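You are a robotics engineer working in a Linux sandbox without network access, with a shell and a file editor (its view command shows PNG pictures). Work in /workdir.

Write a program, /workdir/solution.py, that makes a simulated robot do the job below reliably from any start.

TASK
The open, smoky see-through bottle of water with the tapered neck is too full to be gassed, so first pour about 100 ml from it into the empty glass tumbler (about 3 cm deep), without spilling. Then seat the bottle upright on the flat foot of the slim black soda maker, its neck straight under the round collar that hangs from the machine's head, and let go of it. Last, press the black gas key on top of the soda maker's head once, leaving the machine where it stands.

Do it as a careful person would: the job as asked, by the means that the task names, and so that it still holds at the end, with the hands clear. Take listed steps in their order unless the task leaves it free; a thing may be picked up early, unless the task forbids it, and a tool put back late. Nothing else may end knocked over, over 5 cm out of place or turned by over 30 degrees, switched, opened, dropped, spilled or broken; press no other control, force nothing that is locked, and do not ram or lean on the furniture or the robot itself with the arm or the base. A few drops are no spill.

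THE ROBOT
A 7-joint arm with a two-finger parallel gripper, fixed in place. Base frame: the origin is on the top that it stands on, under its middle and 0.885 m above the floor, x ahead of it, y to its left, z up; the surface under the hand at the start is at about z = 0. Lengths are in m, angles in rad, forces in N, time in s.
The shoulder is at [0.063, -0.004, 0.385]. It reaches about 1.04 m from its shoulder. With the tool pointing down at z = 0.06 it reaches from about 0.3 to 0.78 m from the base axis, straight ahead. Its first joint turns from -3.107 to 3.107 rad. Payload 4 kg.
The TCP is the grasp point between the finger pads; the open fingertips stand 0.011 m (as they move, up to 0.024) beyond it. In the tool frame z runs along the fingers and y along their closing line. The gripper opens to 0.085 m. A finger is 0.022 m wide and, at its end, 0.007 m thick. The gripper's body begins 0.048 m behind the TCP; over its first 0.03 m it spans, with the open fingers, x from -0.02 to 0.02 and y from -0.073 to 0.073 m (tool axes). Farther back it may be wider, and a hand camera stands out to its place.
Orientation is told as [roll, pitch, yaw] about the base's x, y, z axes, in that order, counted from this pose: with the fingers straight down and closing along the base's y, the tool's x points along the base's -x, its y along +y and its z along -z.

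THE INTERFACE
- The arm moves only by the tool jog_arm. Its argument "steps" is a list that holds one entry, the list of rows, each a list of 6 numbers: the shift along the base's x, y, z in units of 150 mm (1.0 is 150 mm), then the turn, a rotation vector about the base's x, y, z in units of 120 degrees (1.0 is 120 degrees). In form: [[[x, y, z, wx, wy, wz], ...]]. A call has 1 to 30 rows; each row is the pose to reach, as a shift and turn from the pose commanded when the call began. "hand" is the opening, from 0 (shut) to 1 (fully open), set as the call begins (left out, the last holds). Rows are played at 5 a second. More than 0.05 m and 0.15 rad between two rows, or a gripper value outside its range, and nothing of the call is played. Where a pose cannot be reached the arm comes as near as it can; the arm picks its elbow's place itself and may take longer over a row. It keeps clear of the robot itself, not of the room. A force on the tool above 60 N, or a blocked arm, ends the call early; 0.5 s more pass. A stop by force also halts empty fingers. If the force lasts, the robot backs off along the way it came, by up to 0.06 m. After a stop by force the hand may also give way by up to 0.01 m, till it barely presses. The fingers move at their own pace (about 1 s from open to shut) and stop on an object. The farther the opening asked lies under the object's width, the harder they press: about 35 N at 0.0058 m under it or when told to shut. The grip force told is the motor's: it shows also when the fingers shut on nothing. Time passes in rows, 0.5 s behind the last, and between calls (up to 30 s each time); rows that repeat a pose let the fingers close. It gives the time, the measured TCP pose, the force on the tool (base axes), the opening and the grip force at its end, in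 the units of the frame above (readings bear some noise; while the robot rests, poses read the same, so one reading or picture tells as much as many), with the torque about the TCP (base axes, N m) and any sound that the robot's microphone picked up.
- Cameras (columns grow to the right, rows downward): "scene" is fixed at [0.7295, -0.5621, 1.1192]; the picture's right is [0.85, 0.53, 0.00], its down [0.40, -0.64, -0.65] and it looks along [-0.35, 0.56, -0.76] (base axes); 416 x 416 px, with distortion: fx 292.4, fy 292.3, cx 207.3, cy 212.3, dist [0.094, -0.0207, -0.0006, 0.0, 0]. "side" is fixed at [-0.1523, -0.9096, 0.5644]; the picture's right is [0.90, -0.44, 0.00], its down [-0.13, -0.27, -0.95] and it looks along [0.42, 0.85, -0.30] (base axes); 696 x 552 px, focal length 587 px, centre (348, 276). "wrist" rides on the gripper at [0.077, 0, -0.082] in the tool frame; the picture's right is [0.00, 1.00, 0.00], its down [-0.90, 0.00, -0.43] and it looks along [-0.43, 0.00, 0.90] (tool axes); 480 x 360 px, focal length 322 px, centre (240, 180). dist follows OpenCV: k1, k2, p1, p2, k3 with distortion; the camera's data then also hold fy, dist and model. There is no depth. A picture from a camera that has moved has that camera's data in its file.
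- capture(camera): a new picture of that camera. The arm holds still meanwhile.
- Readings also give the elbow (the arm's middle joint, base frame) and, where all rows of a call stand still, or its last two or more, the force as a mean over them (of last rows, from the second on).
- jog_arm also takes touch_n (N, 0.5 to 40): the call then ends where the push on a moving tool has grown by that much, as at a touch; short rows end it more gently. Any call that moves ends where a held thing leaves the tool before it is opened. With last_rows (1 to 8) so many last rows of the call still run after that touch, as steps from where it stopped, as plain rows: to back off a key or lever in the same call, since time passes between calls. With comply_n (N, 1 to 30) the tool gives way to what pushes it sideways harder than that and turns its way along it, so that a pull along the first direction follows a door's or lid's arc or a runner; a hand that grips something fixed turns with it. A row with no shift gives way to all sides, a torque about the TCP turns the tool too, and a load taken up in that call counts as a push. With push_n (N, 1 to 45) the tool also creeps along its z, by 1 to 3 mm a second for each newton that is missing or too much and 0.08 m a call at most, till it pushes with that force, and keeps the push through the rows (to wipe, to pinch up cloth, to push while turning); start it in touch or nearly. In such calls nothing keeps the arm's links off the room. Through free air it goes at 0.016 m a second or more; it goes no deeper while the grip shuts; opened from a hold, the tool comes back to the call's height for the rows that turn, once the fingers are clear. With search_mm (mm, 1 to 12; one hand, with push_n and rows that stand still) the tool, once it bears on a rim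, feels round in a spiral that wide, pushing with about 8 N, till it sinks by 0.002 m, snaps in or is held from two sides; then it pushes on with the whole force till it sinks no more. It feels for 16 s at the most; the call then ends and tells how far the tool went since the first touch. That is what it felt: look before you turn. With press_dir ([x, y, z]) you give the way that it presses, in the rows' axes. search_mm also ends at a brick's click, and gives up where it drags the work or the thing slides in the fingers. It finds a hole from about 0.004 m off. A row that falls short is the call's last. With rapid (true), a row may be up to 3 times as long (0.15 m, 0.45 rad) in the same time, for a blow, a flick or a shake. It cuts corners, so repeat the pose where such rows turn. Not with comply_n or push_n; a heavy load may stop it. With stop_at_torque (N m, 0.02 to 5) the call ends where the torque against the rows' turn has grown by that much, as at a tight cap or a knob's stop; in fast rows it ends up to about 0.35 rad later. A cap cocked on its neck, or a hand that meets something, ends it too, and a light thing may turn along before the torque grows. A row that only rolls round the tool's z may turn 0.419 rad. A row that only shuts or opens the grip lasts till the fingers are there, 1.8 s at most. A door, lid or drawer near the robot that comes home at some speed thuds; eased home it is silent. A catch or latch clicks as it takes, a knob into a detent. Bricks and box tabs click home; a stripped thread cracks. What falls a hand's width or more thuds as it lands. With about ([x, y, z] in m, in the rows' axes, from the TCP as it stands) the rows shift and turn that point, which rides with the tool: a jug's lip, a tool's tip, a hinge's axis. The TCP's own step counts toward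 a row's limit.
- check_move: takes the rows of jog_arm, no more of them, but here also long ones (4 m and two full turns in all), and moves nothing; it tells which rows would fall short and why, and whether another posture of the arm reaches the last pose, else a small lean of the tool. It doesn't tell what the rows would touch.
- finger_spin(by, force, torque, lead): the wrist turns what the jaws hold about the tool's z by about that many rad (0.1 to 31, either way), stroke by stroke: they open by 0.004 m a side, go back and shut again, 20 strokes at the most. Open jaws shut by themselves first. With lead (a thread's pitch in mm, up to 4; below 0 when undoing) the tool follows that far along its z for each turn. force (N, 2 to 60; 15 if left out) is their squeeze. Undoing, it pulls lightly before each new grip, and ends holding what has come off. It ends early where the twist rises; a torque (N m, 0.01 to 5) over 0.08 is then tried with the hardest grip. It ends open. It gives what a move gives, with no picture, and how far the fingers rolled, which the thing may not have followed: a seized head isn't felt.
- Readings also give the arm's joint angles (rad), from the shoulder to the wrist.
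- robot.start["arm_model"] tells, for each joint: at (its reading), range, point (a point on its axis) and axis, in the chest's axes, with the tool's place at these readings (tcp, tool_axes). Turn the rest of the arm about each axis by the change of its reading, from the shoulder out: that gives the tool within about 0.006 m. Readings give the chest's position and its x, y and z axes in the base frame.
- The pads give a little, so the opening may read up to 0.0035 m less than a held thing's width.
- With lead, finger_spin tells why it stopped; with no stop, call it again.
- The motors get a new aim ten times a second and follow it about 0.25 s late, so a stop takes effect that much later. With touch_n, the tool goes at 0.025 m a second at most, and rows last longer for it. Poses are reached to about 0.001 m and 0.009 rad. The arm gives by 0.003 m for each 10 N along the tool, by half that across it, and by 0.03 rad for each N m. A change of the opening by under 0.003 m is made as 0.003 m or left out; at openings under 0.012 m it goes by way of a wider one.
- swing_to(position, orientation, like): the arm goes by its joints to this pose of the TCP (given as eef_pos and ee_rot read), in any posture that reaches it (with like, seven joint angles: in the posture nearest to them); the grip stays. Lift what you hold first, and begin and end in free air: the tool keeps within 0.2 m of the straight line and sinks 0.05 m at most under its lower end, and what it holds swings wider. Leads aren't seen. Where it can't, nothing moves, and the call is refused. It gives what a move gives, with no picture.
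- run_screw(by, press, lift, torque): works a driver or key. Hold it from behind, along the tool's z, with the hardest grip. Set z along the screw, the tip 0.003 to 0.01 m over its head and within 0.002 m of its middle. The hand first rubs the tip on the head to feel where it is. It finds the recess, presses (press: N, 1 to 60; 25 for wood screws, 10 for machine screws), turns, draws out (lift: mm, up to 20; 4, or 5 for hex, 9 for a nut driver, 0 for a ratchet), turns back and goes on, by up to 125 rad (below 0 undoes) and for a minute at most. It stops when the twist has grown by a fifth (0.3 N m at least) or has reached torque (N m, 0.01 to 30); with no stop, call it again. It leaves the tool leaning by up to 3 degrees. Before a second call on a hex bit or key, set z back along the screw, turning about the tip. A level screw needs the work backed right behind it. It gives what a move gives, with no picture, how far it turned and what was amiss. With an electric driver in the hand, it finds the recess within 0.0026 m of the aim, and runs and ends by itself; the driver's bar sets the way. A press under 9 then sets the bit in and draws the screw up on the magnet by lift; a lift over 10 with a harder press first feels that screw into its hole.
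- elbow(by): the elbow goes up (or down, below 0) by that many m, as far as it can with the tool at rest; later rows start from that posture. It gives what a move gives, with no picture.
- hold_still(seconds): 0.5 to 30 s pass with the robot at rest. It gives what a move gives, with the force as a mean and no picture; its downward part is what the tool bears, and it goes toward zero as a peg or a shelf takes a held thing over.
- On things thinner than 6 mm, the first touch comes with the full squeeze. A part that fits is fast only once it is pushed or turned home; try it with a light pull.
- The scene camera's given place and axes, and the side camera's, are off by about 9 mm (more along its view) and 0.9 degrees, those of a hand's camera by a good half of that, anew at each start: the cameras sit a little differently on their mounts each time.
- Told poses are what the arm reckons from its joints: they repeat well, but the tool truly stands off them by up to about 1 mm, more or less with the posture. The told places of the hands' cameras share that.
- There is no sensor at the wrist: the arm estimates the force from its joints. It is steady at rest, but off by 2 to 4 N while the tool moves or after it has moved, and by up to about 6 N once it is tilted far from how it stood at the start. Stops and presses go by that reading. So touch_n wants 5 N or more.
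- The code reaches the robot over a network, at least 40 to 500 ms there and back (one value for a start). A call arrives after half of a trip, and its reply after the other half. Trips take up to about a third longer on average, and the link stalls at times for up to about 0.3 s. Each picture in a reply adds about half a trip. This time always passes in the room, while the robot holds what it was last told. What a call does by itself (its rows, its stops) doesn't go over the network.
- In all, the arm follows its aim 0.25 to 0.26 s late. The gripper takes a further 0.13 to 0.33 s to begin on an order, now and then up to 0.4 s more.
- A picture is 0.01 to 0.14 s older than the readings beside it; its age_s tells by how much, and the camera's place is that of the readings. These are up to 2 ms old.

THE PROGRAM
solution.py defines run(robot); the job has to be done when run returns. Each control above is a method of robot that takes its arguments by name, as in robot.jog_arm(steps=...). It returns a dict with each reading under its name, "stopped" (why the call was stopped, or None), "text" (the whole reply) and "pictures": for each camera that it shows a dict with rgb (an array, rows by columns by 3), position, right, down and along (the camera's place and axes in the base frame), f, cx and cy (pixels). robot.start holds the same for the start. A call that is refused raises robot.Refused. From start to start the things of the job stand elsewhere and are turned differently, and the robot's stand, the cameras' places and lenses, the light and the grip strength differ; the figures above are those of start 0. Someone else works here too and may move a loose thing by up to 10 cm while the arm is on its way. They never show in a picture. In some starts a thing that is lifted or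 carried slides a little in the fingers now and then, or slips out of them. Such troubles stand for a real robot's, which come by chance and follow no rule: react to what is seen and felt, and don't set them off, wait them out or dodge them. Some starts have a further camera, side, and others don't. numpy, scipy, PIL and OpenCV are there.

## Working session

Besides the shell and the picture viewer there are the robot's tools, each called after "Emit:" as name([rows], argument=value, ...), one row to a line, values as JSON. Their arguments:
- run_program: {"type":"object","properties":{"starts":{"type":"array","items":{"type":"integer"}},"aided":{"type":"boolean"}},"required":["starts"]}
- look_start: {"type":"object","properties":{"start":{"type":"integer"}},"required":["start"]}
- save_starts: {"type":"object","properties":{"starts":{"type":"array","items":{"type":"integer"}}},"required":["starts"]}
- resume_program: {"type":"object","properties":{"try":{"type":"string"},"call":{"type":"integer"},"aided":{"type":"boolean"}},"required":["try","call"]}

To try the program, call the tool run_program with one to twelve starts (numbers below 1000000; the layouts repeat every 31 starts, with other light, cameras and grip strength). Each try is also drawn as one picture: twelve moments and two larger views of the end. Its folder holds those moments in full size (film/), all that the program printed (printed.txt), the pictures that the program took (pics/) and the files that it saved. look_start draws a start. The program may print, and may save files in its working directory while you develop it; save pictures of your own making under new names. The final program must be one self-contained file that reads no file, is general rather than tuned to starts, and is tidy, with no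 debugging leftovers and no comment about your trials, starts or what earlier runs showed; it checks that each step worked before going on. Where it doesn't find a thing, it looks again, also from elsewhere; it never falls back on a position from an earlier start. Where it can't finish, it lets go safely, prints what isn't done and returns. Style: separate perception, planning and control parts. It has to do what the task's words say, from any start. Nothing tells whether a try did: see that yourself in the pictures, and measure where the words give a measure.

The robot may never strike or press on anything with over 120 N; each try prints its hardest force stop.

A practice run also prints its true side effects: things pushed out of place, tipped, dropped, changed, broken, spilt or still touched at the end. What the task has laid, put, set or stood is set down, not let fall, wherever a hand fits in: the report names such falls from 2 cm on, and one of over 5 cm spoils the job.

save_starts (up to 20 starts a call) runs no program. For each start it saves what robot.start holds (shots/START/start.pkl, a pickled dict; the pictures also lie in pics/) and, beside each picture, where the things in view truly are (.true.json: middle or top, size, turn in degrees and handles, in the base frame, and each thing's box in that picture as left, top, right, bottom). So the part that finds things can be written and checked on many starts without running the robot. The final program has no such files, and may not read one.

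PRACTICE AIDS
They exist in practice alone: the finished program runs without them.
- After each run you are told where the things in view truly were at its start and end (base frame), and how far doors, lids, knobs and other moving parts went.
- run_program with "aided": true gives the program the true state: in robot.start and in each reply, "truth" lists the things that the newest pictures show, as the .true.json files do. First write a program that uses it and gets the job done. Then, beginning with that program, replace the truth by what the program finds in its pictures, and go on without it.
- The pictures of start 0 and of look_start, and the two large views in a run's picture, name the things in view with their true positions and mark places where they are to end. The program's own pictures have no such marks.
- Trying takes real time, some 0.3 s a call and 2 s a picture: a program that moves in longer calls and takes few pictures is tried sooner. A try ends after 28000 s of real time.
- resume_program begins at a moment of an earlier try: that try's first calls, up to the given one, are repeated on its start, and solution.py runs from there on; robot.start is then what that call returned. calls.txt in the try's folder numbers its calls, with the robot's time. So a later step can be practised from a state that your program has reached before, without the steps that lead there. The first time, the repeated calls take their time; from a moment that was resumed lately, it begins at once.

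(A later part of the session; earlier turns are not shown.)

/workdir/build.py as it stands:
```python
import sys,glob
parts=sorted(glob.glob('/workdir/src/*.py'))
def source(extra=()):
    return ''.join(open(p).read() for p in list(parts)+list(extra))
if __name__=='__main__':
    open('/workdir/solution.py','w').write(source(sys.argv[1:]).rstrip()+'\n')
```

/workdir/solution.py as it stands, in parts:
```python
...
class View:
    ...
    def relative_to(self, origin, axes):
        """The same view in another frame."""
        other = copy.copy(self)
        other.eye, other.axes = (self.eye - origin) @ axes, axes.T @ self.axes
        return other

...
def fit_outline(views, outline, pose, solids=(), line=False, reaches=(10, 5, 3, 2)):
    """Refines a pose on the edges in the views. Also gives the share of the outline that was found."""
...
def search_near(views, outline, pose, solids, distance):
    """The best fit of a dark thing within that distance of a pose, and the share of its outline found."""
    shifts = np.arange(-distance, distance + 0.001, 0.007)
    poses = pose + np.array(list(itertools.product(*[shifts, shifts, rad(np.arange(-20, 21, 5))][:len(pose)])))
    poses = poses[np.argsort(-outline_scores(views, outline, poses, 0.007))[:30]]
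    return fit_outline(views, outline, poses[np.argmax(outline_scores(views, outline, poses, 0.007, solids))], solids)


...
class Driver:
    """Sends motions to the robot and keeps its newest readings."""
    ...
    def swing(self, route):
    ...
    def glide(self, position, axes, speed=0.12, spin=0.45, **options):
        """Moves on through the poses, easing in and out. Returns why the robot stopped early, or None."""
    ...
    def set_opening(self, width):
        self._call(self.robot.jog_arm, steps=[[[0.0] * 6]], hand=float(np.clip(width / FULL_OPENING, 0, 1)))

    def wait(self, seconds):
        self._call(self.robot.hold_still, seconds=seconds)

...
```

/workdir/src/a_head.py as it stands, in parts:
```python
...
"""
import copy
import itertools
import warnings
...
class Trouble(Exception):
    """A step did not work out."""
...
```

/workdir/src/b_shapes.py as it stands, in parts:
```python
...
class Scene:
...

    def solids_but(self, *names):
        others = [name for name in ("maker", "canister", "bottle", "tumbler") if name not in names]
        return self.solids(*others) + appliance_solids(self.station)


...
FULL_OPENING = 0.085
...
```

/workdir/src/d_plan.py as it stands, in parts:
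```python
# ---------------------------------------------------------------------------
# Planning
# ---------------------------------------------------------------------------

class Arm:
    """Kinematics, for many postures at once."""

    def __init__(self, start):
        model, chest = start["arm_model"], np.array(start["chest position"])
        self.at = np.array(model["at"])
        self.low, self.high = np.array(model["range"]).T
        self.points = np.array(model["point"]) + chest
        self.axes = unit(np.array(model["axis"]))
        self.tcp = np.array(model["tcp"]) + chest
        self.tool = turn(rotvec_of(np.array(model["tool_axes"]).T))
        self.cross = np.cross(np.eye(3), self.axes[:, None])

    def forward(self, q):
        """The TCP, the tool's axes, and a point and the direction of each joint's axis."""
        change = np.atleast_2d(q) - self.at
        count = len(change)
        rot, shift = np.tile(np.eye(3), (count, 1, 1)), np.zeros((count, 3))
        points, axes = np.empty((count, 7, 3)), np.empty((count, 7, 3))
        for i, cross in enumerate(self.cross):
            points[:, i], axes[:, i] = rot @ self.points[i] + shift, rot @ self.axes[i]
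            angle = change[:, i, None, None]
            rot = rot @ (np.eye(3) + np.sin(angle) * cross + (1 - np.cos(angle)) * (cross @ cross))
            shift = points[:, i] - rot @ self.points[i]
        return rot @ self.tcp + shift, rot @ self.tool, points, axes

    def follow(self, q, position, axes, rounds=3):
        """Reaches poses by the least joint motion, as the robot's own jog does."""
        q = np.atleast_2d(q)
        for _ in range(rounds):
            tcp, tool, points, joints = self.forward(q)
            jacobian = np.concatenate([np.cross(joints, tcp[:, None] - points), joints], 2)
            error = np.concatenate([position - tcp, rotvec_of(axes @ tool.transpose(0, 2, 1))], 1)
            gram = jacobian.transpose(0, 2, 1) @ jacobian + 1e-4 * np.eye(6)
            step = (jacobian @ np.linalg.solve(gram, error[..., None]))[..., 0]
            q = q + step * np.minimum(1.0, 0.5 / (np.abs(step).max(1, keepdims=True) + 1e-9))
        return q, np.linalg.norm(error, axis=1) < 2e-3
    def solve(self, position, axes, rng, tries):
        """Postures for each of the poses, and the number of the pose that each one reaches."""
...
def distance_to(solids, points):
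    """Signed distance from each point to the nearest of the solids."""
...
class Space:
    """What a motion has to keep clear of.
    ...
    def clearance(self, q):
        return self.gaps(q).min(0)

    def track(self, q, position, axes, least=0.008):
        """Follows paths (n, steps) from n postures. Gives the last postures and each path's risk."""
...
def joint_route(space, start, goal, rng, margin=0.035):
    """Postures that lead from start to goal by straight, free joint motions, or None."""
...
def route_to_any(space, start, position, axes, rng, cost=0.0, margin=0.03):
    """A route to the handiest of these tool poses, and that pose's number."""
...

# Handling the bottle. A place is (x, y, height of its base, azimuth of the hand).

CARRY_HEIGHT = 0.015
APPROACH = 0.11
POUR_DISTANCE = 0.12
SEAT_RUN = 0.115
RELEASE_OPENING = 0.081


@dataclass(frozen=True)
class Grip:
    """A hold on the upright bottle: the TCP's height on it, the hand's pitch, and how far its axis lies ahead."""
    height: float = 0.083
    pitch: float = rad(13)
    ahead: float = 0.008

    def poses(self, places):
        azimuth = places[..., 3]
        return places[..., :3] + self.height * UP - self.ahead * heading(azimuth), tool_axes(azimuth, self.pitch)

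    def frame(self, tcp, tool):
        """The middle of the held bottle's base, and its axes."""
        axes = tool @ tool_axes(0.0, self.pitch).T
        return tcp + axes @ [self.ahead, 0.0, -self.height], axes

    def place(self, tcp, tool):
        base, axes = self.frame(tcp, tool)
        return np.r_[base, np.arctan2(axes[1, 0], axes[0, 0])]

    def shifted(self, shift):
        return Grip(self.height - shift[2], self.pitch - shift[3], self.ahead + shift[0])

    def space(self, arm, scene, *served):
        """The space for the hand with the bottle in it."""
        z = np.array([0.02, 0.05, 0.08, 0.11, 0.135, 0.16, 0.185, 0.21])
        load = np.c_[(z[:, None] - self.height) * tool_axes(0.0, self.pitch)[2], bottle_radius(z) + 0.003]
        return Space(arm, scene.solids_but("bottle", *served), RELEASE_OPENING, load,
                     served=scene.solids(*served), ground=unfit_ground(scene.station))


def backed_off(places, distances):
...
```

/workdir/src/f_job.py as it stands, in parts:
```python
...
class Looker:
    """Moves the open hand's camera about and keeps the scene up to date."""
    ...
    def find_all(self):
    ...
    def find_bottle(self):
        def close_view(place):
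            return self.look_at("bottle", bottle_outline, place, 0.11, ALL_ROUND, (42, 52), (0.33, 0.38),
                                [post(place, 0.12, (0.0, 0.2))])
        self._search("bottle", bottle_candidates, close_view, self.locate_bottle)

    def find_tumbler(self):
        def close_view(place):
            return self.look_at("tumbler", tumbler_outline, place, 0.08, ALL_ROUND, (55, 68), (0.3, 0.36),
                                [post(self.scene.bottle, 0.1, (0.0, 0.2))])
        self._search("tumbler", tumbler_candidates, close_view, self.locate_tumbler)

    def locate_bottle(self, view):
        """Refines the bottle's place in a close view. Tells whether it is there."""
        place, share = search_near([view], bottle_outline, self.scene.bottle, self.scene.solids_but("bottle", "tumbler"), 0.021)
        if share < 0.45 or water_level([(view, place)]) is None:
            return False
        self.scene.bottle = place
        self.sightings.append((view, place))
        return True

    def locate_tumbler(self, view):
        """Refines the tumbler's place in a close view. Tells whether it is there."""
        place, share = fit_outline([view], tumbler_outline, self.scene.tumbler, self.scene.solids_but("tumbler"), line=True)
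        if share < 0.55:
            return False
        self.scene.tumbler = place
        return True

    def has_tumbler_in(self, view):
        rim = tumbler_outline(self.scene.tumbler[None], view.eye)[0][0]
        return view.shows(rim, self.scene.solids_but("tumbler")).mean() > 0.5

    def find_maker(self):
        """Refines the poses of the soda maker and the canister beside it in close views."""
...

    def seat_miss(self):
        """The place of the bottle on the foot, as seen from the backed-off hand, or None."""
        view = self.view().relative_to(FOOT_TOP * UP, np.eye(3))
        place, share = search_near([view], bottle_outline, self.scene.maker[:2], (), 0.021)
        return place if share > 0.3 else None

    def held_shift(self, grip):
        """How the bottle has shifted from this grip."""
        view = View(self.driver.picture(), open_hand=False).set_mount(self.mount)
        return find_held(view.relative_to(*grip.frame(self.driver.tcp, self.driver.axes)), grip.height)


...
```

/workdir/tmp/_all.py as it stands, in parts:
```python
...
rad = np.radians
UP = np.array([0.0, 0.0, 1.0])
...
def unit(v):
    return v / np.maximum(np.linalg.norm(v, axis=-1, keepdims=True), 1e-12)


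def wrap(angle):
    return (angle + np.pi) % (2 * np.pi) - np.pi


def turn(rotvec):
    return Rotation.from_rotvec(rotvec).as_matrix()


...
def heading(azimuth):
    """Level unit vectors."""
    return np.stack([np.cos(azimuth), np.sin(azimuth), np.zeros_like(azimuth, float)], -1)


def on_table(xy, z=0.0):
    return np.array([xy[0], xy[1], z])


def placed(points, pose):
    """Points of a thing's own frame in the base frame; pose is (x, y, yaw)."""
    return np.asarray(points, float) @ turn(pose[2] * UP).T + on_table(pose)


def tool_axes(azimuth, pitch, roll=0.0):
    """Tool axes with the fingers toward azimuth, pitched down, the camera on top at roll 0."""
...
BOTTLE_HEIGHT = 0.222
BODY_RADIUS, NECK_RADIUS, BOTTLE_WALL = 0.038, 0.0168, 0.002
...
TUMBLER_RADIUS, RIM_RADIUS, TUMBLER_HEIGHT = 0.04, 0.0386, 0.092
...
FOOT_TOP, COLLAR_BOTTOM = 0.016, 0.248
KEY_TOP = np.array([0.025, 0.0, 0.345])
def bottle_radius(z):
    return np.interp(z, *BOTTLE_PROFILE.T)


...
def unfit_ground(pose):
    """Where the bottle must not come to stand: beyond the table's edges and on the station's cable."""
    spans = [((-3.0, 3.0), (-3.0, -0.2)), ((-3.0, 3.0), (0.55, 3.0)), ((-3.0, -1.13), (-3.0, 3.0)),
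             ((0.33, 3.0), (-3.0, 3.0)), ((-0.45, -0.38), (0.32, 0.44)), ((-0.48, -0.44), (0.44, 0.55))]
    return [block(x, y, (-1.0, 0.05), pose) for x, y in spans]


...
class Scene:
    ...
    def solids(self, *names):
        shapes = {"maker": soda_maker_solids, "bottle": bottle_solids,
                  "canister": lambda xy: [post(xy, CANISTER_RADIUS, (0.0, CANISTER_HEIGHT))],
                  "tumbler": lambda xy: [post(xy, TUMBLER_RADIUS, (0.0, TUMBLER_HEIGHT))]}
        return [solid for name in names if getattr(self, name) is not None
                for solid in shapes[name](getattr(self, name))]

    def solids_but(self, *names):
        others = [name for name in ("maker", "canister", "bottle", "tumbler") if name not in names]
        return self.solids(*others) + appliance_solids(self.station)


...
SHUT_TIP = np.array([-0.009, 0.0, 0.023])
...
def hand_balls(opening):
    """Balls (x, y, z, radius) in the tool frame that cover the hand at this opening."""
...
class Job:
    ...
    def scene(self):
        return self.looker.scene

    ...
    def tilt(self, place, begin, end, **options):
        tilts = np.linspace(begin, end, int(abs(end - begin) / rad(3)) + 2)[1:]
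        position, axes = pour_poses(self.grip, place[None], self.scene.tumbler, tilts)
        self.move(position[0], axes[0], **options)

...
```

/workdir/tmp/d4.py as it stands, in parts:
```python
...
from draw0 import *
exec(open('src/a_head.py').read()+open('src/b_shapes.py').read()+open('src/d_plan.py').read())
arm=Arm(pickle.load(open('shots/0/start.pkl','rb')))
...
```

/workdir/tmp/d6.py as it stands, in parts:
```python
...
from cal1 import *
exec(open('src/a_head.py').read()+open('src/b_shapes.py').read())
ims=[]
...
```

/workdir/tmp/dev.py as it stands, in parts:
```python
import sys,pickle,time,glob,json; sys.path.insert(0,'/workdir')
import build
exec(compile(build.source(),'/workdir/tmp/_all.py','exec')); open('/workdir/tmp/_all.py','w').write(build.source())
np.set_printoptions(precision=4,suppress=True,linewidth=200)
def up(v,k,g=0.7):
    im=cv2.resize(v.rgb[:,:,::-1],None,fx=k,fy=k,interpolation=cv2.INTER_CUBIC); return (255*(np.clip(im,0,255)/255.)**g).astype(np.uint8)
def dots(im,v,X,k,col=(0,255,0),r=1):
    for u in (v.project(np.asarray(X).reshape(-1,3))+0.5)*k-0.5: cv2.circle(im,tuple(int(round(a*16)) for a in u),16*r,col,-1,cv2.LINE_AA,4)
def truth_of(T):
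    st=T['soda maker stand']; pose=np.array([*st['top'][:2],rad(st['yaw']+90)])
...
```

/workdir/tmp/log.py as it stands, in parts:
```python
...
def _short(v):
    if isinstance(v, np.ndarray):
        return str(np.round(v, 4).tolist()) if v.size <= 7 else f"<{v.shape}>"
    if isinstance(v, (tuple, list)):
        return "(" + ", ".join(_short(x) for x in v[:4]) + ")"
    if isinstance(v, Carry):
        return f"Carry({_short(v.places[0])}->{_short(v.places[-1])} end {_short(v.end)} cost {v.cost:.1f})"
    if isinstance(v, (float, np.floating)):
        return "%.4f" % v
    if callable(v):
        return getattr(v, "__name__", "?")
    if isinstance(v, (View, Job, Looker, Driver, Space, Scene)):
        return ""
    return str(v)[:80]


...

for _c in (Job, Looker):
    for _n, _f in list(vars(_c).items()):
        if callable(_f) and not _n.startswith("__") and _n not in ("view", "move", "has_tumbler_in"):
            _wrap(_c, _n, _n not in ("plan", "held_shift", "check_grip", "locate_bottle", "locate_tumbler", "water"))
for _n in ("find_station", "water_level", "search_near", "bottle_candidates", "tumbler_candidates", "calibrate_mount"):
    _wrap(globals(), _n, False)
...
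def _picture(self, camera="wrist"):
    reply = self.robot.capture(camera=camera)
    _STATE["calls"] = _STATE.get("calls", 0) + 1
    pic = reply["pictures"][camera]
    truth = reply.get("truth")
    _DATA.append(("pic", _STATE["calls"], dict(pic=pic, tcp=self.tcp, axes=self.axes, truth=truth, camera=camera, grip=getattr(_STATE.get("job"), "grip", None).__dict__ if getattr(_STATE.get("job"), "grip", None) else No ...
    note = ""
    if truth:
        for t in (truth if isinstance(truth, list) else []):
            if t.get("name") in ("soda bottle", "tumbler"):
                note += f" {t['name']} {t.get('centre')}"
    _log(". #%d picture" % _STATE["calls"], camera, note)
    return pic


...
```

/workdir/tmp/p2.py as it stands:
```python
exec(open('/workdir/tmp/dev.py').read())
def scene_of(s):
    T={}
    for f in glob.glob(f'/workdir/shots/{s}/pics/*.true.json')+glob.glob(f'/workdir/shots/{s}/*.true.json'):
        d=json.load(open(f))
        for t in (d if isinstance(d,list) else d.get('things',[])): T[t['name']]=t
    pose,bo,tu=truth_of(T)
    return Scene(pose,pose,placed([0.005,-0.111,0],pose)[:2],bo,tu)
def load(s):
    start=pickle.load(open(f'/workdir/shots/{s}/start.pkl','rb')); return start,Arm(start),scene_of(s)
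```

View /workdir/tmp/v.png

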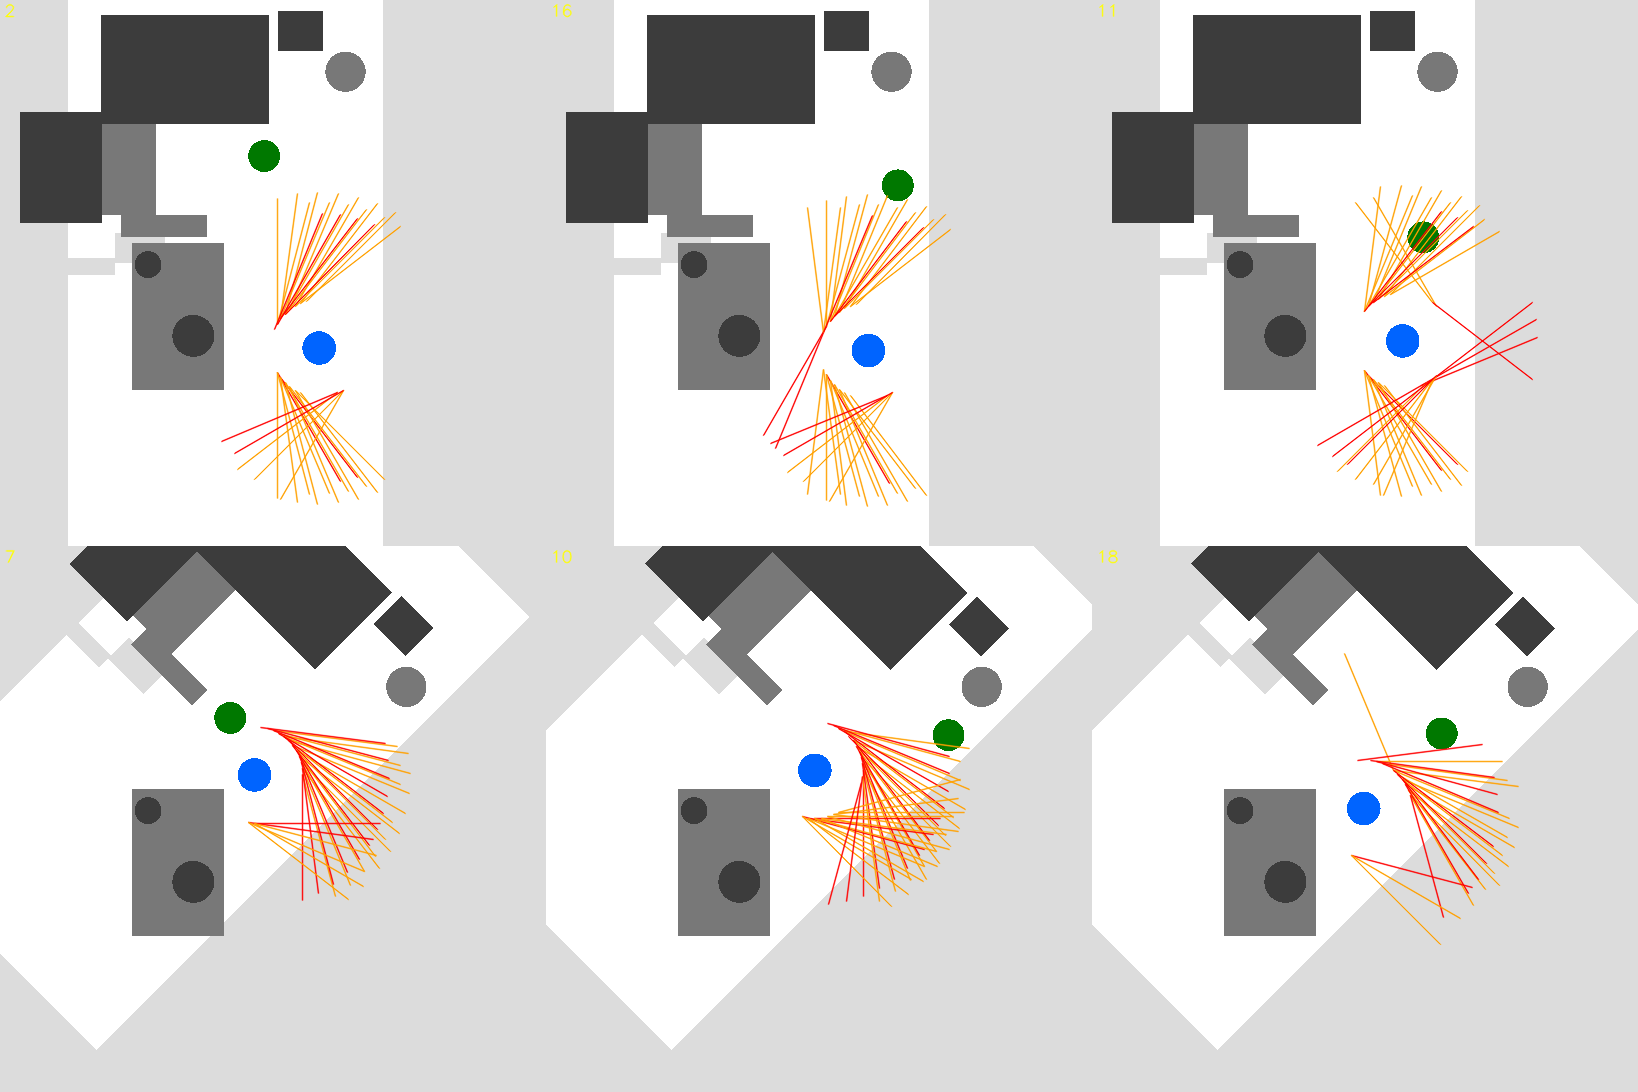

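```bash
cd /workdir && python - <<'EOF'
s=open('src/d_plan.py').read()
a=s.index('# Handling the bottle.')
s=s[:a]+'''# Handling the bottle. A place is (x, y, height of its base, azimuth of the hand).

CARRY_HEIGHT = 0.015
APPROACH = 0.11
POUR_DISTANCE = 0.12
SEAT_RUN = 0.115
RELEASE_OPENING = 0.081


@dataclass(frozen=True)
class Grip:
    """A hold on the upright bottle: the TCP's height on it, the hand's pitch, and how far its axis lies ahead."""
    height: float
    pitch: float
    ahead: float = 0.008

    def poses(self, places):
        azimuth = places[..., 3]
        return places[..., :3] + self.height * UP - self.ahead * heading(azimuth), tool_axes(azimuth, self.pitch)

    def frame(self, tcp, tool):
        """The middle of the held bottle's base, and its axes."""
        axes = tool @ tool_axes(0.0, self.pitch).T
        return tcp + axes @ [self.ahead, 0.0, -self.height], axes

    def place(self, tcp, tool):
        base, axes = self.frame(tcp, tool)
        return np.r_[base, np.arctan2(axes[1, 0], axes[0, 0])]

    def shifted(self, shift):
        return Grip(self.height - shift[2], self.pitch - shift[3], self.ahead + shift[0])

    def space(self, arm, scene, *served):
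        """The space for the hand with the bottle in it."""
        z = np.array([0.02, 0.05, 0.08, 0.11, 0.135, 0.16, 0.185, 0.21])
        centres = np.c_[np.full(len(z), self.ahead), np.zeros(len(z)), z - self.height] @ tool_axes(0.0, self.pitch)
        return Space(arm, scene.solids_but("bottle", *served), RELEASE_OPENING,
                     np.c_[centres, bottle_radius(z) + 0.003], served=scene.solids(*served),
                     ground=[] if served else unfit_ground(scene.station))


POURING_GRIP = Grip(0.083, rad(13))  # at the tilted bottle's centre of mass
CARRYING_GRIP = Grip(0.1, rad(18))  # keeps the wrist above the tumbler


def backed_off(places, distances):
    """For each place, the places that lie so far back along the hand's azimuth."""
    back = np.pad(heading(places[..., 3]), [(0, 0)] * (places.ndim - 1) + [(0, 1)])
    return places[..., None, :] - np.asarray(distances)[:, None] * back[..., None, :]


def at_height(places, z):
    return places * [1, 1, 0, 1] + [0, 0, z, 0]


@dataclass
class Starts:
    """Ways to take the bottle: postures before and at the grasp, the lifted bottle's places, their risks."""
    before: np.ndarray
    holding: np.ndarray
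    places: np.ndarray
    risks: np.ndarray


@dataclass
class Goals:
    """Places to carry the bottle to in a grip, and the tool's path that follows at each through its own space."""
    grip: Grip
    places: np.ndarray
    costs: np.ndarray
    position: np.ndarray
    axes: np.ndarray
    space: Space
    least: float = 0.008
    risks: np.ndarray = None

    def rated(self, rng):
        """The goals with the least risk of each one's path in any posture."""
        q, which = self.space.arm.solve(self.position[:, 0], self.axes[:, 0], rng, max(6, 600 // len(self.places)))
        free = self.space.clearance(q) > self.least
        risks = np.full(len(self.places), np.inf)
        np.minimum.at(risks, which[free], self.follow(q[free], which[free]))
        return replace(self, risks=risks)

    def follow(self, q, which):
        return self.space.track(q, self.position[which], self.axes[which], self.least)[1]


@dataclass
class Carry:
    """The posture before the grasp, the grip, and the places that the bottle is carried through."""
    before: np.ndarray
    grip: Grip
    places: np.ndarray
    cost: float

    @property
    def span(self):
        return np.linalg.norm(np.ptp(self.places[:, :2], axis=0))


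def grasp_starts(arm, scene, grip, q, rng, azimuth=None):
    """All ways to take the standing bottle; with an azimuth, only the way on from posture q."""
    anew = azimuth is None
    azimuth = np.arange(-np.pi, np.pi, rad(5)) if anew else np.array([azimuth])
    places = np.c_[np.tile(on_table(scene.bottle), (len(azimuth), 1)), azimuth]
    position, axes = grip.poses(backed_off(places, np.linspace(APPROACH, 0.0, 6)))
    space = Space(arm, scene.solids_but("bottle"), taken=scene.solids("bottle"))
    before, which = arm.solve(position[:, 0], axes[:, 0], rng, 24) if anew else (q[None], np.array([0]))
    if anew:
        free = space.clearance(before) > 0.012
        before, which = before[free], which[free]
    holding, risks = space.track(before, position[which], axes[which], least=0.005)
    risks += 0.15 * np.linalg.norm(before - q, axis=1)
    good = np.isfinite(risks)
    return Starts(before[good], holding[good], at_height(places[which[good]], CARRY_HEIGHT), risks[good])


def plan_carry(space, starts, goals, rng, samples=900):
    """The least risky way from one of the starts to one of the goals, low over the table; None if there is none."""
    if not len(starts.places) or not np.isfinite(goals.risks).any():
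        return None
    ways = goals.places - starts.places[:, None]
    ways[..., 3] = wrap(ways[..., 3])
    prior = (starts.risks[:, None] + goals.risks + goals.costs + 0.7 * np.abs(ways[..., 3])
             + 2 * np.linalg.norm(ways[..., :2], axis=2)).ravel()
    best, share = None, np.linspace(0.0, 1.0, 33)[:, None]
    for warmth in (0.5, 1.2, 3.0, 6.0):
        weight = np.exp((prior.min() - prior) / warmth)
        start, goal = np.divmod(rng.choice(len(prior), samples, p=weight / weight.sum()), len(goals.places))
        bows = rng.normal(0, [0.1, 0.1, 0.0, 0.35], (2, samples, 4)) * rng.uniform(-0.3, 1.5, (samples, 1)).clip(0)
        places = (starts.places[start, None] + share * ways[start, goal][:, None]
                  + np.sin(np.pi * share) * bows[0][:, None] + 0.3 * np.sin(2 * np.pi * share) * bows[1][:, None])
        q, costs = space.track(starts.holding[start], *goals.grip.poses(places))
        on = np.flatnonzero(np.isfinite(costs))
        costs[on] += goals.follow(q[on], goal[on])
        costs += (starts.risks[start] + goals.costs[goal]
                  + np.linalg.norm(np.diff(places, axis=1) * [4, 4, 4, 0.8], axis=2).sum(1))
        k = int(np.argmin(costs))
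        if np.isfinite(costs[k]) and (best is None or costs[k] < best.cost):
            best = Carry(starts.before[start[k]], goals.grip, places[k], costs[k])
        if best is not None and best.cost < prior.min() + 2.5 + 2 * warmth:
            break
    return best


def staging_goals(arm, scene, goals, rng, count=300):
    """Places at or near the handiest of the goals, where the bottle can stand to be taken anew from any side."""
    total = goals.risks + goals.costs
    weight = np.exp((total.min() - total) / 1.2)
    which = rng.choice(len(total), count, p=weight / weight.sum())
    offsets = rng.normal(0, 1, (count, 2)) * rng.choice([0.0, 0.0, 0.04, 0.12], (count, 1))
    turns = rng.uniform(-np.pi, np.pi, count) * np.sqrt(rng.random(count))
    places = goals.places[which] + np.c_[offsets, np.zeros(count), turns]
    return Goals(CARRYING_GRIP, places, total[which] + 40 * np.linalg.norm(offsets, axis=1) + 0.5 * np.abs(turns),
                 *CARRYING_GRIP.poses(backed_off(at_height(places, 0.0), np.linspace(0.0, APPROACH, 5))),
                 Space(arm, scene.solids_but("bottle"))).rated(rng)


# Pouring.

def water_volume(level):
    z = np.linspace(BOTTLE_WALL, level, 200)
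    return 1e6 * np.pi * np.mean((bottle_radius(z) - BOTTLE_WALL) ** 2) * np.ptp(z)


def kept_volume(tilt):
    """What stays in the bottle at this tilt."""
    z = np.linspace(BOTTLE_WALL, BOTTLE_HEIGHT, 400)
    radius = bottle_radius(z) - BOTTLE_WALL
    shore = np.clip((radius[-1] - (BOTTLE_HEIGHT - z) / np.tan(tilt)) / radius, -1, 1)
    return 1e6 * np.mean(radius ** 2 * (np.arccos(shore) - shore * np.sqrt(1 - shore ** 2))) * np.ptp(z)


def tilt_keeping(volume):
    return brentq(lambda tilt: kept_volume(tilt) - np.clip(volume, 200, 640), rad(5), rad(95))


def pour_poses(grip, places, tumbler, tilts):
    """The tool's poses while the bottle tilts from its places till its lip is over the tumbler."""
    ahead, tilts = unit((on_table(tumbler) - places[:, :3]) * [1, 1, 0])[:, None], np.asarray(tilts)
    spin = turn((np.cross(UP, ahead) * tilts[:, None]).reshape(-1, 3)).reshape(len(places), -1, 3, 3)
    share = np.sin(np.pi / 2 * np.minimum(tilts / rad(55), 1.0))[:, None]
    upright_lip = places[:, None, :3] + NECK_RADIUS * ahead + BOTTLE_HEIGHT * UP
    lip = (1 - share) * upright_lip + share * (on_table(tumbler) + 0.004 * ahead)
    over_table = CARRY_HEIGHT + BOTTLE_HEIGHT * np.cos(tilts) + (BODY_RADIUS - NECK_RADIUS) * np.sin(tilts)
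    lip[..., 2] = np.maximum(over_table, TUMBLER_HEIGHT + 0.022 + 0.055 * np.cos(tilts))
    tcp, tool = grip.poses(places)
    return lip + (spin @ (tcp[:, None] - upright_lip)[..., None])[..., 0], spin @ tool[:, None]


def pour_goals(arm, scene, rng):
    """Places beside the tumbler. Best is to tilt sideways, so that the bottle lies on the lower finger."""
    sides = rad([-90, -75, -60, -45, -30, 30, 45, 60, 75, 90])
    toward, side = np.array(list(itertools.product(np.arange(-np.pi, np.pi, rad(7.5)), sides))).T
    places = np.c_[on_table(scene.tumbler, CARRY_HEIGHT) - POUR_DISTANCE * heading(toward), toward - side]
    moves = (POURING_GRIP.poses(backed_off(at_height(places, 0.0), np.linspace(APPROACH, 0.0, 4))),
             pour_poses(POURING_GRIP, places, scene.tumbler, rad(np.arange(0, 88, 6.2))))
    standing = distance_to(unfit_ground(scene.station), places[:, :3]) > BODY_RADIUS + 0.015
    return Goals(POURING_GRIP, places, np.where(standing, 6 * (np.pi / 2 - np.abs(side)), np.inf),
                 *(np.concatenate(parts, 1) for parts in zip(*moves)),
                 POURING_GRIP.space(arm, scene, "tumbler")).rated(rng)


# Seating the bottle and pressing the key.

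def seat_places(maker, azimuth, runs):
    """Places so far short of the seat: high enough for the foot's edge, then low enough for the collar."""
    places = on_table(maker) - np.asarray(runs)[:, None] * heading(maker[2])
    places[:, 2] = FOOT_TOP + np.interp(runs, [0.05, 0.08], [0.004, 0.009])
    return np.c_[places, np.full(len(places), azimuth)]


def seat_goals(arm, scene, rng):
    """Places before the soda maker's foot, from which the hand passes best between the machine's neighbours."""
    ways = np.array([seat_places(scene.maker, azimuth, np.linspace(SEAT_RUN, 0.0, 12))
                     for azimuth in scene.maker[2] + rad(np.arange(-4.0, 16.0, 0.5))])
    position, axes = CARRYING_GRIP.poses(ways)
    balls = hand_balls(RELEASE_OPENING)
    centres = position[:, -1, None] + balls[:, :3] @ axes[:, -1].transpose(0, 2, 1)
    gaps = np.minimum((distance_to(scene.solids_but("bottle"), centres) - balls[:, 3]).min(1), 0.01)
    return Goals(CARRYING_GRIP, at_height(ways[:, 0], CARRY_HEIGHT), 3000 * (gaps.max() - gaps), position, axes,
                 CARRYING_GRIP.space(arm, scene, "maker"), max(gaps.max() - 0.003, -0.006)).rated(rng)


def key_poses(maker, heights):
    """Tool poses (n, heights) whose shut fingertips' lowest edge lies so high over the gas key, and their costs."""
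    azimuth, pitch = np.array(list(itertools.product(maker[2] + rad(np.arange(-10, 91, 10)),
                                                     rad([30, 40, 50, 60, 70])))).T
    axes = np.repeat(tool_axes(azimuth, pitch)[:, None], len(heights), 1)
    return placed(KEY_TOP, maker) + np.asarray(heights)[:, None] * UP - axes @ SHUT_TIP, axes, np.abs(pitch - rad(55))
'''
open('src/d_plan.py','w').write(s)
EOF
cat > tmp/p4.py <<'EOF'
exec(open('/workdir/tmp/p2.py').read())
def plan(arm,sc,q,g,rng,az=None):
    return plan_carry(g.grip.space(arm,sc),grasp_starts(arm,sc,g.grip,q,rng,az),g,rng)
f=lambda c:'None' if c is None else '%.1f/%.2f'%(c.cost,c.span)
for s in map(int,sys.argv[1:]):
    start,arm,sc=load(s)
    rng=np.random.default_rng(0); q=np.array(start['joint angles']); t=time.time()
    print(s,end=' | ')
    for name,goals in (('pour',pour_goals),('seat',seat_goals)):
        g=goals(arm,sc,rng); print(name,'best %.1f'%(g.risks+g.costs).min(),'direct',f(plan(arm,sc,q,g,rng)),end=' ')
        c=plan(arm,sc,q,staging_goals(arm,sc,g,rng),rng); print('stage',f(c),end=' ')
        if c is None: break
        sc.bottle=c.places[-1,:2]; c=plan(arm,sc,q,g,rng); print('then',f(c),end=' ')
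        if c is None: break
        if name=='pour':
            sc.bottle=c.places[-1,:2]; d=sc.tumbler-sc.bottle; print('side %d'%round(np.degrees(wrap(np.arctan2(d[1],d[0])-c.places[-1,3]))),end=' | ')
    print('%.1fs'%(time.time()-t))
EOF
python tmp/p4.py 0 1 2 3 4 5 6 7 8 9 > tmp/o1.txt & python tmp/p4.py 10 11 12 13 14 15 16 17 18 19 > tmp/o2.txt; wait; cat tmp/o1.txt tmp/o2.txt | sed 's/np.float64//g'
```

```text
0 | pour best 2.6 direct 16.4/0.55 stage 10.1/0.45 then 6.2/0.05 side 90 | seat best 6.5 direct 13.8/0.67 stage 13.7/0.67 then 11.3/0.06 6.7s
1 | pour best 2.6 direct 12.3/0.40 stage 9.2/0.58 then 6.5/0.06 side 90 | seat best 6.5 direct 14.1/0.70 stage 14.6/0.73 then 11.4/0.02 6.3s
2 | pour best 2.6 direct 27.5/0.52 stage 11.1/0.58 then 8.1/0.04 side 90 | seat best 6.8 direct 16.5/0.64 stage 15.6/0.68 then 11.8/0.06 8.3s
3 | pour best 3.2 direct 6.0/0.07 stage 5.5/0.10 then 6.5/0.06 side 90 | seat best 8.4 direct 15.3/0.20 stage 13.1/0.20 then 14.9/0.09 7.8s
4 | pour best 3.1 direct 9.5/0.38 stage 8.3/0.33 then 7.5/0.03 side -90 | seat best 6.5 direct 13.7/0.60 stage 14.0/0.60 then 11.5/0.07 7.1s
5 | pour best 4.1 direct 8.3/0.35 stage 8.1/0.35 then 7.3/0.02 side -75 | seat best 7.5 direct 14.4/0.45 stage 13.2/0.44 then 12.8/0.05 8.1s
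6 | pour best 3.6 direct 7.9/0.35 stage 7.7/0.28 then 6.7/0.07 side 90 | seat best 6.6 direct 13.6/0.45 stage 13.0/0.45 then 11.3/0.04 6.2s
7 | pour best 2.7 direct 12.3/0.23 stage 10.1/0.18 then 6.0/0.02 side 90 | seat best 8.6 direct 15.6/0.19 stage 13.5/0.17 then 15.1/0.09 7.4s
8 | pour best 4.1 direct 12.6/0.39 stage None 3.2s
9 | pour best 7.0 direct 9.9/0.32 stage 10.0/0.32 then 8.8/0.00 side -45 | seat best 7.5 direct 14.8/0.47 stage 13.0/0.46 then 13.0/0.05 7.8s
10 | pour best 2.8 direct 6.8/0.22 stage 6.8/0.19 then 5.3/0.02 side 90 | seat best 7.3 direct 13.3/0.19 stage 12.1/0.19 then 12.5/0.06 7.3s
11 | pour best 2.7 direct 11.5/0.30 stage 8.6/0.32 then 6.5/0.02 side 90 | seat best 6.8 direct 14.7/0.61 stage 14.6/0.61 then 11.6/0.03 6.6s
12 | pour best 3.6 direct 5.9/0.10 stage 6.0/0.10 then 6.4/0.09 side 90 | seat best 6.7 direct 12.7/0.32 stage 11.7/0.32 then 10.9/0.03 6.2s
13 | pour best 2.9 direct 13.9/0.48 stage 8.8/0.45 then 6.1/0.04 side -90 | seat best 6.8 direct 13.8/0.50 stage 13.9/0.50 then 11.5/0.03 8.4s
14 | pour best 3.4 direct 6.3/0.27 stage 6.7/0.27 then 6.1/0.04 side 90 | seat best 6.5 direct 12.5/0.38 stage 12.0/0.38 then 10.9/0.05 6.2s
15 | pour best 2.8 direct 8.8/0.40 stage 7.8/0.38 then 6.7/0.03 side 90 | seat best 6.5 direct 13.3/0.57 stage 13.4/0.57 then 11.2/0.03 6.6s
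16 | pour best 2.7 direct 24.2/0.50 stage 12.2/0.48 then 7.8/0.07 side 90 | seat best 6.8 direct 17.1/0.66 stage 17.4/0.69 then 11.6/0.08 8.0s
17 | pour best 2.8 direct 8.3/0.12 stage 8.1/0.12 then 7.2/0.07 side 90 | seat best 7.2 direct 13.8/0.30 stage 12.9/0.30 then 12.5/0.06 8.0s
18 | pour best 2.7 direct 6.0/0.14 stage 5.6/0.18 then 6.5/0.00 side 90 | seat best 7.3 direct 13.5/0.29 stage 12.1/0.29 then 12.5/0.05 7.2s
19 | pour best 2.7 direct 6.8/0.24 stage 6.7/0.29 then 6.3/0.02 side 90 | seat best 6.5 direct 13.2/0.59 stage 13.5/0.59 then 11.5/0.07 6.7s
```

```bash
cd /workdir && python - <<'EOF'
def sub(path,a,b,count=1):
    s=open(path).read(); assert a in s,(path,a); open(path,'w').write(s.replace(a,b,count))
sub('src/d_plan.py','    weight = np.exp((total.min() - total) / 1.2)\n','    weight = (1 + total - total.min()) ** -2.0\n')
sub('src/d_plan.py','rng, count=300)','rng, count=400)')
sub('src/d_plan.py','''    """The posture before the grasp, the grip, and the places that the bottle is carried through."""''','''    """The posture before the grasp (None: as the arm stands), the grip, and the places to carry the bottle through."""''')
sub('src/b_shapes.py','''    def solids_but(self, *names):''','''    def ground(self, xy):
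        """The height at which a thing stands at this place."""
        return FOOT_TOP if distance_to(self.solids("maker")[:1], on_table(xy, FOOT_TOP / 2)) < 0 else 0.0

    def solids_but(self, *names):''')
s=open('src/f_job.py').read()
a=s.index('# ---------------------------------------------------------------------------\n# Control: the job')
look=s[:a]
look=look.replace('''        place, share = search_near([view], bottle_outline, self.scene.bottle, self.scene.solids_but("bottle", "tumbler"), 0.021)
''','''        view = view.relative_to(self.scene.ground(self.scene.bottle) * UP, np.eye(3))
        place, share = search_near([view], bottle_outline, self.scene.bottle,
                                   self.scene.solids_but("bottle", "tumbler", "maker"), 0.021)
''')
look=look.replace('''        place, share = fit_outline([view], tumbler_outline, self.scene.tumbler, self.scene.solids_but("tumbler"), line=True)
''','''        place, share = fit_outline([view], tumbler_outline, self.scene.tumbler, self.scene.solids_but("tumbler"),
                                   line=True)
''')
look=look.replace('.mean() > 0.5\n\n    def find_maker','.mean() > 0.85\n\n    def find_maker')
i=look.index('    def seat_miss'); j=look.index('    def held_shift')
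look=look[:i]+look[j:]
open('src/f_look.py','w').write(look)
open('src/g_job.py','w').write('''# ---------------------------------------------------------------------------
# Control: handling the bottle
# ---------------------------------------------------------------------------

class Slipped(Trouble):
    """The bottle has to be taken anew."""


class Handler:
    """Takes, carries and sets down the bottle."""

    def __init__(self, robot):
        self.rng = np.random.default_rng(0)
        self.driver = Driver(robot)
        self.arm = self.driver.arm
        self.looker = Looker(self.driver, self.rng)
        self.facing = False  # whether the open hand stands before the bottle and has seen it
        self.meant_grip = self.grip = None

    @property
    def scene(self):
        return self.looker.scene

    @property
    def place(self):
        return self.grip.place(self.driver.tcp, self.driver.axes)

    @property
    def azimuth(self):
        return np.arctan2(self.driver.axes[1, 2], self.driver.axes[0, 2])

    @property
    def holding(self):
        return self.grip is not None and self.driver.opening > 2 * BODY_RADIUS - 0.012

    def move_if_free(self, position, axes):
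        """Moves the empty hand through the poses if nothing is in the way. Tells whether it did."""
        space = Space(self.arm, self.scene.solids_but(), self.driver.opening)
        if not np.isfinite(space.track(self.driver.q[None], position[None], axes[None])[1]):
            return False
        self.facing = False
        if self.driver.glide(position, axes):
            raise Trouble("the empty hand met something")
        return True

    def rise(self):
        for lift in (0.16, 0.08):
            position = self.driver.tcp + np.linspace(0, lift, 6)[:, None] * UP
            if self.move_if_free(position, np.tile(self.driver.axes, (6, 1, 1))):
                return

    def look_ahead(self):
        """From before the bottle, checks its place; looks for it if it isn't there."""
        self.facing = self.looker.locate_bottle(self.looker.view())
        if not self.facing:
            self.rise()
            self.looker.find_bottle()

    def plan(self, goals):
        """The best carry to one of the goals, if possible from where the hand is; None if there is none."""
        def carry_from(azimuth):
            starts = grasp_starts(self.arm, self.scene, goals.grip, self.driver.q, self.rng, azimuth)
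            return plan_carry(goals.grip.space(self.arm, self.scene), starts, goals, self.rng)

        best, here = carry_from(None), carry_from(self.azimuth) if self.facing else None
        if here is not None and (best is None or here.cost < best.cost + 2.0):
            return replace(here, before=None)
        return best

    def face_bottle(self, carry):
        """Brings the hand before the bottle. Tells whether the carry still fits what is seen from there."""
        if carry.before is not None:
            route = joint_route(Space(self.arm, self.scene.solids_but()), self.driver.q, carry.before, self.rng)
            if route is None:
                return False
            self.driver.swing(route)
            self.look_ahead()
        shift = self.scene.bottle - carry.places[0, :2]
        carry.places[:, :2] += np.linspace(1, 0, len(carry.places))[:, None] * shift
        return self.facing and np.linalg.norm(shift) < 0.008

    def line_up(self, make_goals, longest=np.inf):
        """Moves the bottle till an easy carry leads to one of the goals. Gives that carry, with the hand ready."""
        staged = 0
        for _ in range(12):
            goals = make_goals(self.arm, self.scene, self.rng)
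            least = (goals.risks + goals.costs).min()
            if not np.isfinite(least):
                continue
            carry = self.plan(goals)
            last = carry is not None and (staged > 1 or carry.span < longest and carry.cost < least + 12)
            if not last:
                carry = self.plan(staging_goals(self.arm, self.scene, goals, self.rng)) or carry
            if carry is None or not self.face_bottle(carry):
                continue
            if last:
                return carry
            try:
                self.carry(carry)
                staged += 1
            except Slipped:
                pass
            self.set_down()
            self.look_ahead()
        raise Trouble("there is no free way for the bottle")

    def move(self, position, axes, **options):
        """Moves the held bottle. Tells whether it came to a touch that was asked for."""
        stop = self.driver.glide(position, axes, **options)
        if not self.holding:
            raise Slipped("the bottle left the fingers")
        if stop and "touch_n" not in options:
            raise Slipped(f"the bottle's motion was stopped ({stop})")
        return bool(stop)

    def check_grip(self, most):
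        """Follows up how the bottle lies in the fingers. Tells whether it has shifted."""
        shift, score = self.looker.held_shift(self.grip)
        if score < 0.25:
            raise Slipped("the bottle is not seen in the fingers")
        if (np.abs(shift[[0, 2, 3]]) < [0.004, 0.0025, rad(2.5)]).all():
            return False
        self.grip = self.grip.shifted(shift)
        if self.grip.height - self.meant_grip.height > most or abs(self.grip.pitch - self.meant_grip.pitch) > rad(7):
            raise Slipped("the bottle slid in the fingers")
        return True

    def move_checked(self, places, most, **options):
        """Carries the bottle through the places, and makes up at the last one for its shift in the fingers."""
        for _ in range(4):
            if self.move(*self.grip.poses(places), **options):
                raise Slipped("the bottle met something")
            if not self.check_grip(most):
                return
            places, options = places[-1:], dict(options, speed=0.05)
        raise Slipped("the bottle keeps sliding")

    def grasp(self, grip, place):
        driver = self.driver
        self.facing = False
        stop = (driver.glide(*grip.poses(backed_off(place, [APPROACH - 0.01, 0.06])))
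                or driver.glide(*grip.poses(place[None]), speed=0.05))
        self.meant_grip = self.grip = grip
        if stop:
            raise Slipped(f"the hand was stopped on its way to the bottle ({stop})")
        driver.set_opening(0.0)
        if abs(driver.opening - 2 * BODY_RADIUS) > 0.007:
            raise Slipped("the fingers did not close on the bottle")

    def carry(self, carry, most=0.018):
        """Takes the bottle and carries it, with a look at the grip after each stretch."""
        self.grasp(carry.grip, at_height(carry.places[0], 0.0))
        way = np.r_[0, np.cumsum(np.linalg.norm(np.diff(carry.places, axis=0) * [1, 1, 1, 0.2], axis=1))]
        stretch = np.ceil(way / (way[-1] + 1e-9) * np.ceil(way[-1] / 0.25))
        for part in np.unique(stretch):
            self.move_checked(carry.places[stretch == part], most)

    def set_down(self):
        """Lowers the bottle till it touches, lets go and backs off."""
        driver, place = self.driver, self.place
        ground = self.scene.ground(place)
        if self.holding and place[2] > ground + 0.005:
            driver.glide(*self.grip.poses(at_height(place, ground + 0.004)[None]), speed=0.025, touch_n=8.0)
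        for depth in (0.006, 0.014):
            if not self.holding or driver.glide(*self.grip.poses(at_height(place, ground - depth)[None]),
                                                speed=0.012, touch_n=6.0):
                break
        driver.set_opening(RELEASE_OPENING if ground else FULL_OPENING)
        self.scene.bottle, self.grip = place[:2], None
        position, axes = self.meant_grip.poses(backed_off(at_height(place, ground), [APPROACH]))
        if driver.glide(np.vstack([driver.tcp - 0.06 * heading(place[3]), position]),
                        np.array([driver.axes, axes[0]]), speed=0.07):
            raise Trouble("the hand was stopped as it left the bottle")
        if ground:
            driver.set_opening(FULL_OPENING)


# ---------------------------------------------------------------------------
# Control: the job
# ---------------------------------------------------------------------------

POUR_ML, POUR_SHORT_ML = 100.0, 12.0
POUR_HEAD = rad(1.35)  # the tilt that keeps the water running over the lip
CHECK_TILT = rad(56)
SEAT_TOLERANCE = 0.006


class Job(Handler):
    def find(self):
        self.looker.find_all()

    def glance_at_tumbler(self):
        """From before the bottle, turns the hand a little to see the tumbler. Tells whether it is still in place."""
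        driver, looker, before = self.driver, self.looker, self.scene.tumbler
        tcp, axes = driver.tcp, driver.axes
        wrist, side = tcp - 0.3 * axes[:, 2], np.sign(np.cross(axes[:, 2], on_table(before) - tcp)[2])
        spins = turn(side * rad([3.0, 6.0, 9.0])[:, None] * UP)
        turned = self.move_if_free(wrist + spins @ (tcp - wrist), spins @ axes)
        view = looker.view()
        if turned:
            driver.glide(tcp, axes)
        self.facing = True
        if looker.has_tumbler_in(view) and looker.locate_tumbler(view):
            return np.linalg.norm(self.scene.tumbler - before) < 0.01
        self.facing = False
        self.rise()
        looker.find_tumbler()
        return False

    @property
    def tilted(self):
        return np.arccos(np.clip(self.grip.frame(self.driver.tcp, self.driver.axes)[1][2, 2], -1, 1))

    def tilt(self, place, end, **options):
        tilts = np.linspace(self.tilted, end, int(abs(end - self.tilted) / rad(3)) + 2)[1:]
        position, axes = pour_poses(self.grip, place[None], self.scene.tumbler, tilts)
        self.move(position[0], axes[0], **options)

    def pour_out(self, place, tilt):
        """Tilts the bottle over the tumbler, lets it run and stands it upright again. Gives the tilt reached."""
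        dry = min(CHECK_TILT, tilt - rad(15))
        try:
            self.tilt(place, dry)
            self.check_grip(0.028)
            self.tilt(place, tilt - rad(9), spin=0.3)
            self.looker.sightings = []
            self.tilt(place, tilt - rad(0.7), spin=0.06)
            self.tilt(place, tilt, spin=0.03)
            self.driver.wait(5.0)
            return self.tilted
        finally:
            self.tilt(place, min(self.tilted, dry))
            try:
                self.check_grip(np.inf)
            finally:
                self.tilt(place, 0.0)

    def pour(self):
        full, reached, slips, misses = None, None, 0, 0
        for _ in range(14):
            carry = self.line_up(pour_goals, longest=0.1)
            if misses < 2 and not self.glance_at_tumbler():
                misses += 1
                continue
            water = self.looker.water()
            full, misses = full or water, 0
            aim = tilt_keeping(full - POUR_ML) + POUR_HEAD
            if reached is not None:
                aim = min(reached + 0.8 * (tilt_keeping(full - POUR_ML) - tilt_keeping(water)), aim + rad(2))
            try:
                self.carry(carry, 0.008 if slips < 3 else 0.02)
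                reached = self.pour_out(carry.places[-1], aim)
            except Slipped:
                slips += 1
            self.set_down()
            self.look_ahead()
            if full - self.looker.water() > POUR_ML - POUR_SHORT_ML:
                return
        raise Trouble("too little water came out")

    def slide_in(self, azimuth, runs):
        """Brings the bottle over the foot by stages; backs out with it if that fails."""
        try:
            for place in seat_places(self.scene.maker, azimuth, runs):
                self.move_checked(place[None], 0.028, speed=0.025, touch_n=12.0)
        except Slipped:
            if self.holding:
                run = (on_table(self.scene.maker) - self.place[:3]) @ heading(self.scene.maker[2])
                self.move(*self.grip.poses(seat_places(self.scene.maker, azimuth, np.linspace(run, SEAT_RUN, 5))),
                          speed=0.04)
            raise

    def seat(self):
        scene = self.scene
        self.rise()
        self.looker.find_maker()
        self.facing = False
        for _ in range(8):
            try:
                if scene.ground(scene.bottle) and self.facing:
                    self.driver.set_opening(RELEASE_OPENING)
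                    self.grasp(CARRYING_GRIP, np.r_[scene.bottle, FOOT_TOP, self.azimuth])
                    self.slide_in(self.azimuth, [0.0])
                else:
                    carry = self.line_up(seat_goals)
                    self.carry(carry)
                    self.slide_in(carry.places[-1, 3], [SEAT_RUN, 0.08, 0.05, 0.0])
            except Slipped:
                pass
            self.set_down()
            self.look_ahead()
            if np.linalg.norm(scene.bottle - scene.maker[:2]) < SEAT_TOLERANCE:
                return
        raise Trouble("the bottle did not come to stand under the collar")

    def press_key(self):
        driver = self.driver
        self.rise()
        driver.set_opening(0.0)
        position, axes, cost = key_poses(self.scene.maker, [0.05, 0.01, -0.014])
        space = Space(self.arm, self.scene.solids_but(), 0.0)
        route, k = route_to_any(space, driver.q, position[:, 0], axes[:, 0], self.rng, cost, margin=0.02)
        driver.swing(route)
        driver.glide(position[k, 1:2], axes[k, 1:2], speed=0.05)
        touched = driver.glide(position[k, 2:], axes[k, 2:], speed=0.012, touch_n=15.0)
        driver.glide(position[k, :1], axes[k, :1], speed=0.06)
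        self.rise()
        if not touched:
            raise Trouble("the key was not felt")


def run(robot):
    job = Job(robot)
    steps = [("finding the things", job.find), ("pouring the water", job.pour),
             ("seating the bottle", job.seat), ("pressing the gas key", job.press_key)]
    for done, (_, step) in enumerate(steps):
        try:
            step()
        except Trouble as trouble:
            print(f"Not done: {', '.join(name for name, _ in steps[done:])} ({trouble}).")
            with contextlib.suppress(Trouble):
                if job.grip is not None:
                    job.set_down()
            return
''')
import os; os.remove('src/f_job.py')
sub('src/a_head.py','import copy\n','import contextlib\nimport copy\n')
sub('tmp/log.py','for _c in (Job, Looker):','for _c in (Job, Handler, Looker):')
sub('tmp/log.py','''    if isinstance(v, Carry):
        return f"Carry({_short(v.places[0])}->{_short(v.places[-1])} end {_short(v.end)} cost {v.cost:.1f})"''','''    if isinstance(v, Grip):
        return "Grip(%.4f %.1f %.4f)" % (v.height, np.degrees(v.pitch), v.ahead)
    if isinstance(v, Goals):
        return "Goals(%d, %.1f)" % (len(v.places), (v.risks + v.costs).min())
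    if isinstance(v, Carry):
        return f"Carry({'here ' if v.before is None else ''}{_short(v.places[0])}->{_short(v.places[-1])} cost {v.cost:.1f})"''')
sub('tmp/log.py','"move", "has_tumbler_in"','"move", "has_tumbler_in", "move_if_free", "move_checked"')
sub('tmp/log.py','''note += f" {t['name']} {t.get('centre')}"''','''note += f" {t['name']} {t.get('centre')} {t.get('tilt') or ''}"''')
sub('tmp/log.py','"search_near", ','"search_near", "fit_outline", ')
EOF
cat > tmp/L.sh <<'EOF'
#!/bin/bash
# brief log of a run
grep -v "^ *[0-9.]* *\. #" /workdir/runs/$1/log.txt | sed 's/ cpu [0-9.]*//; s/  */ /g' | cut -c1-${2:-160}
EOF
chmod +x tmp/L.sh; python build.py tmp/log.py; python -m pyflakes solution.py 2>&1 | head
```

```text
python3.13: No module named pyflakes
```

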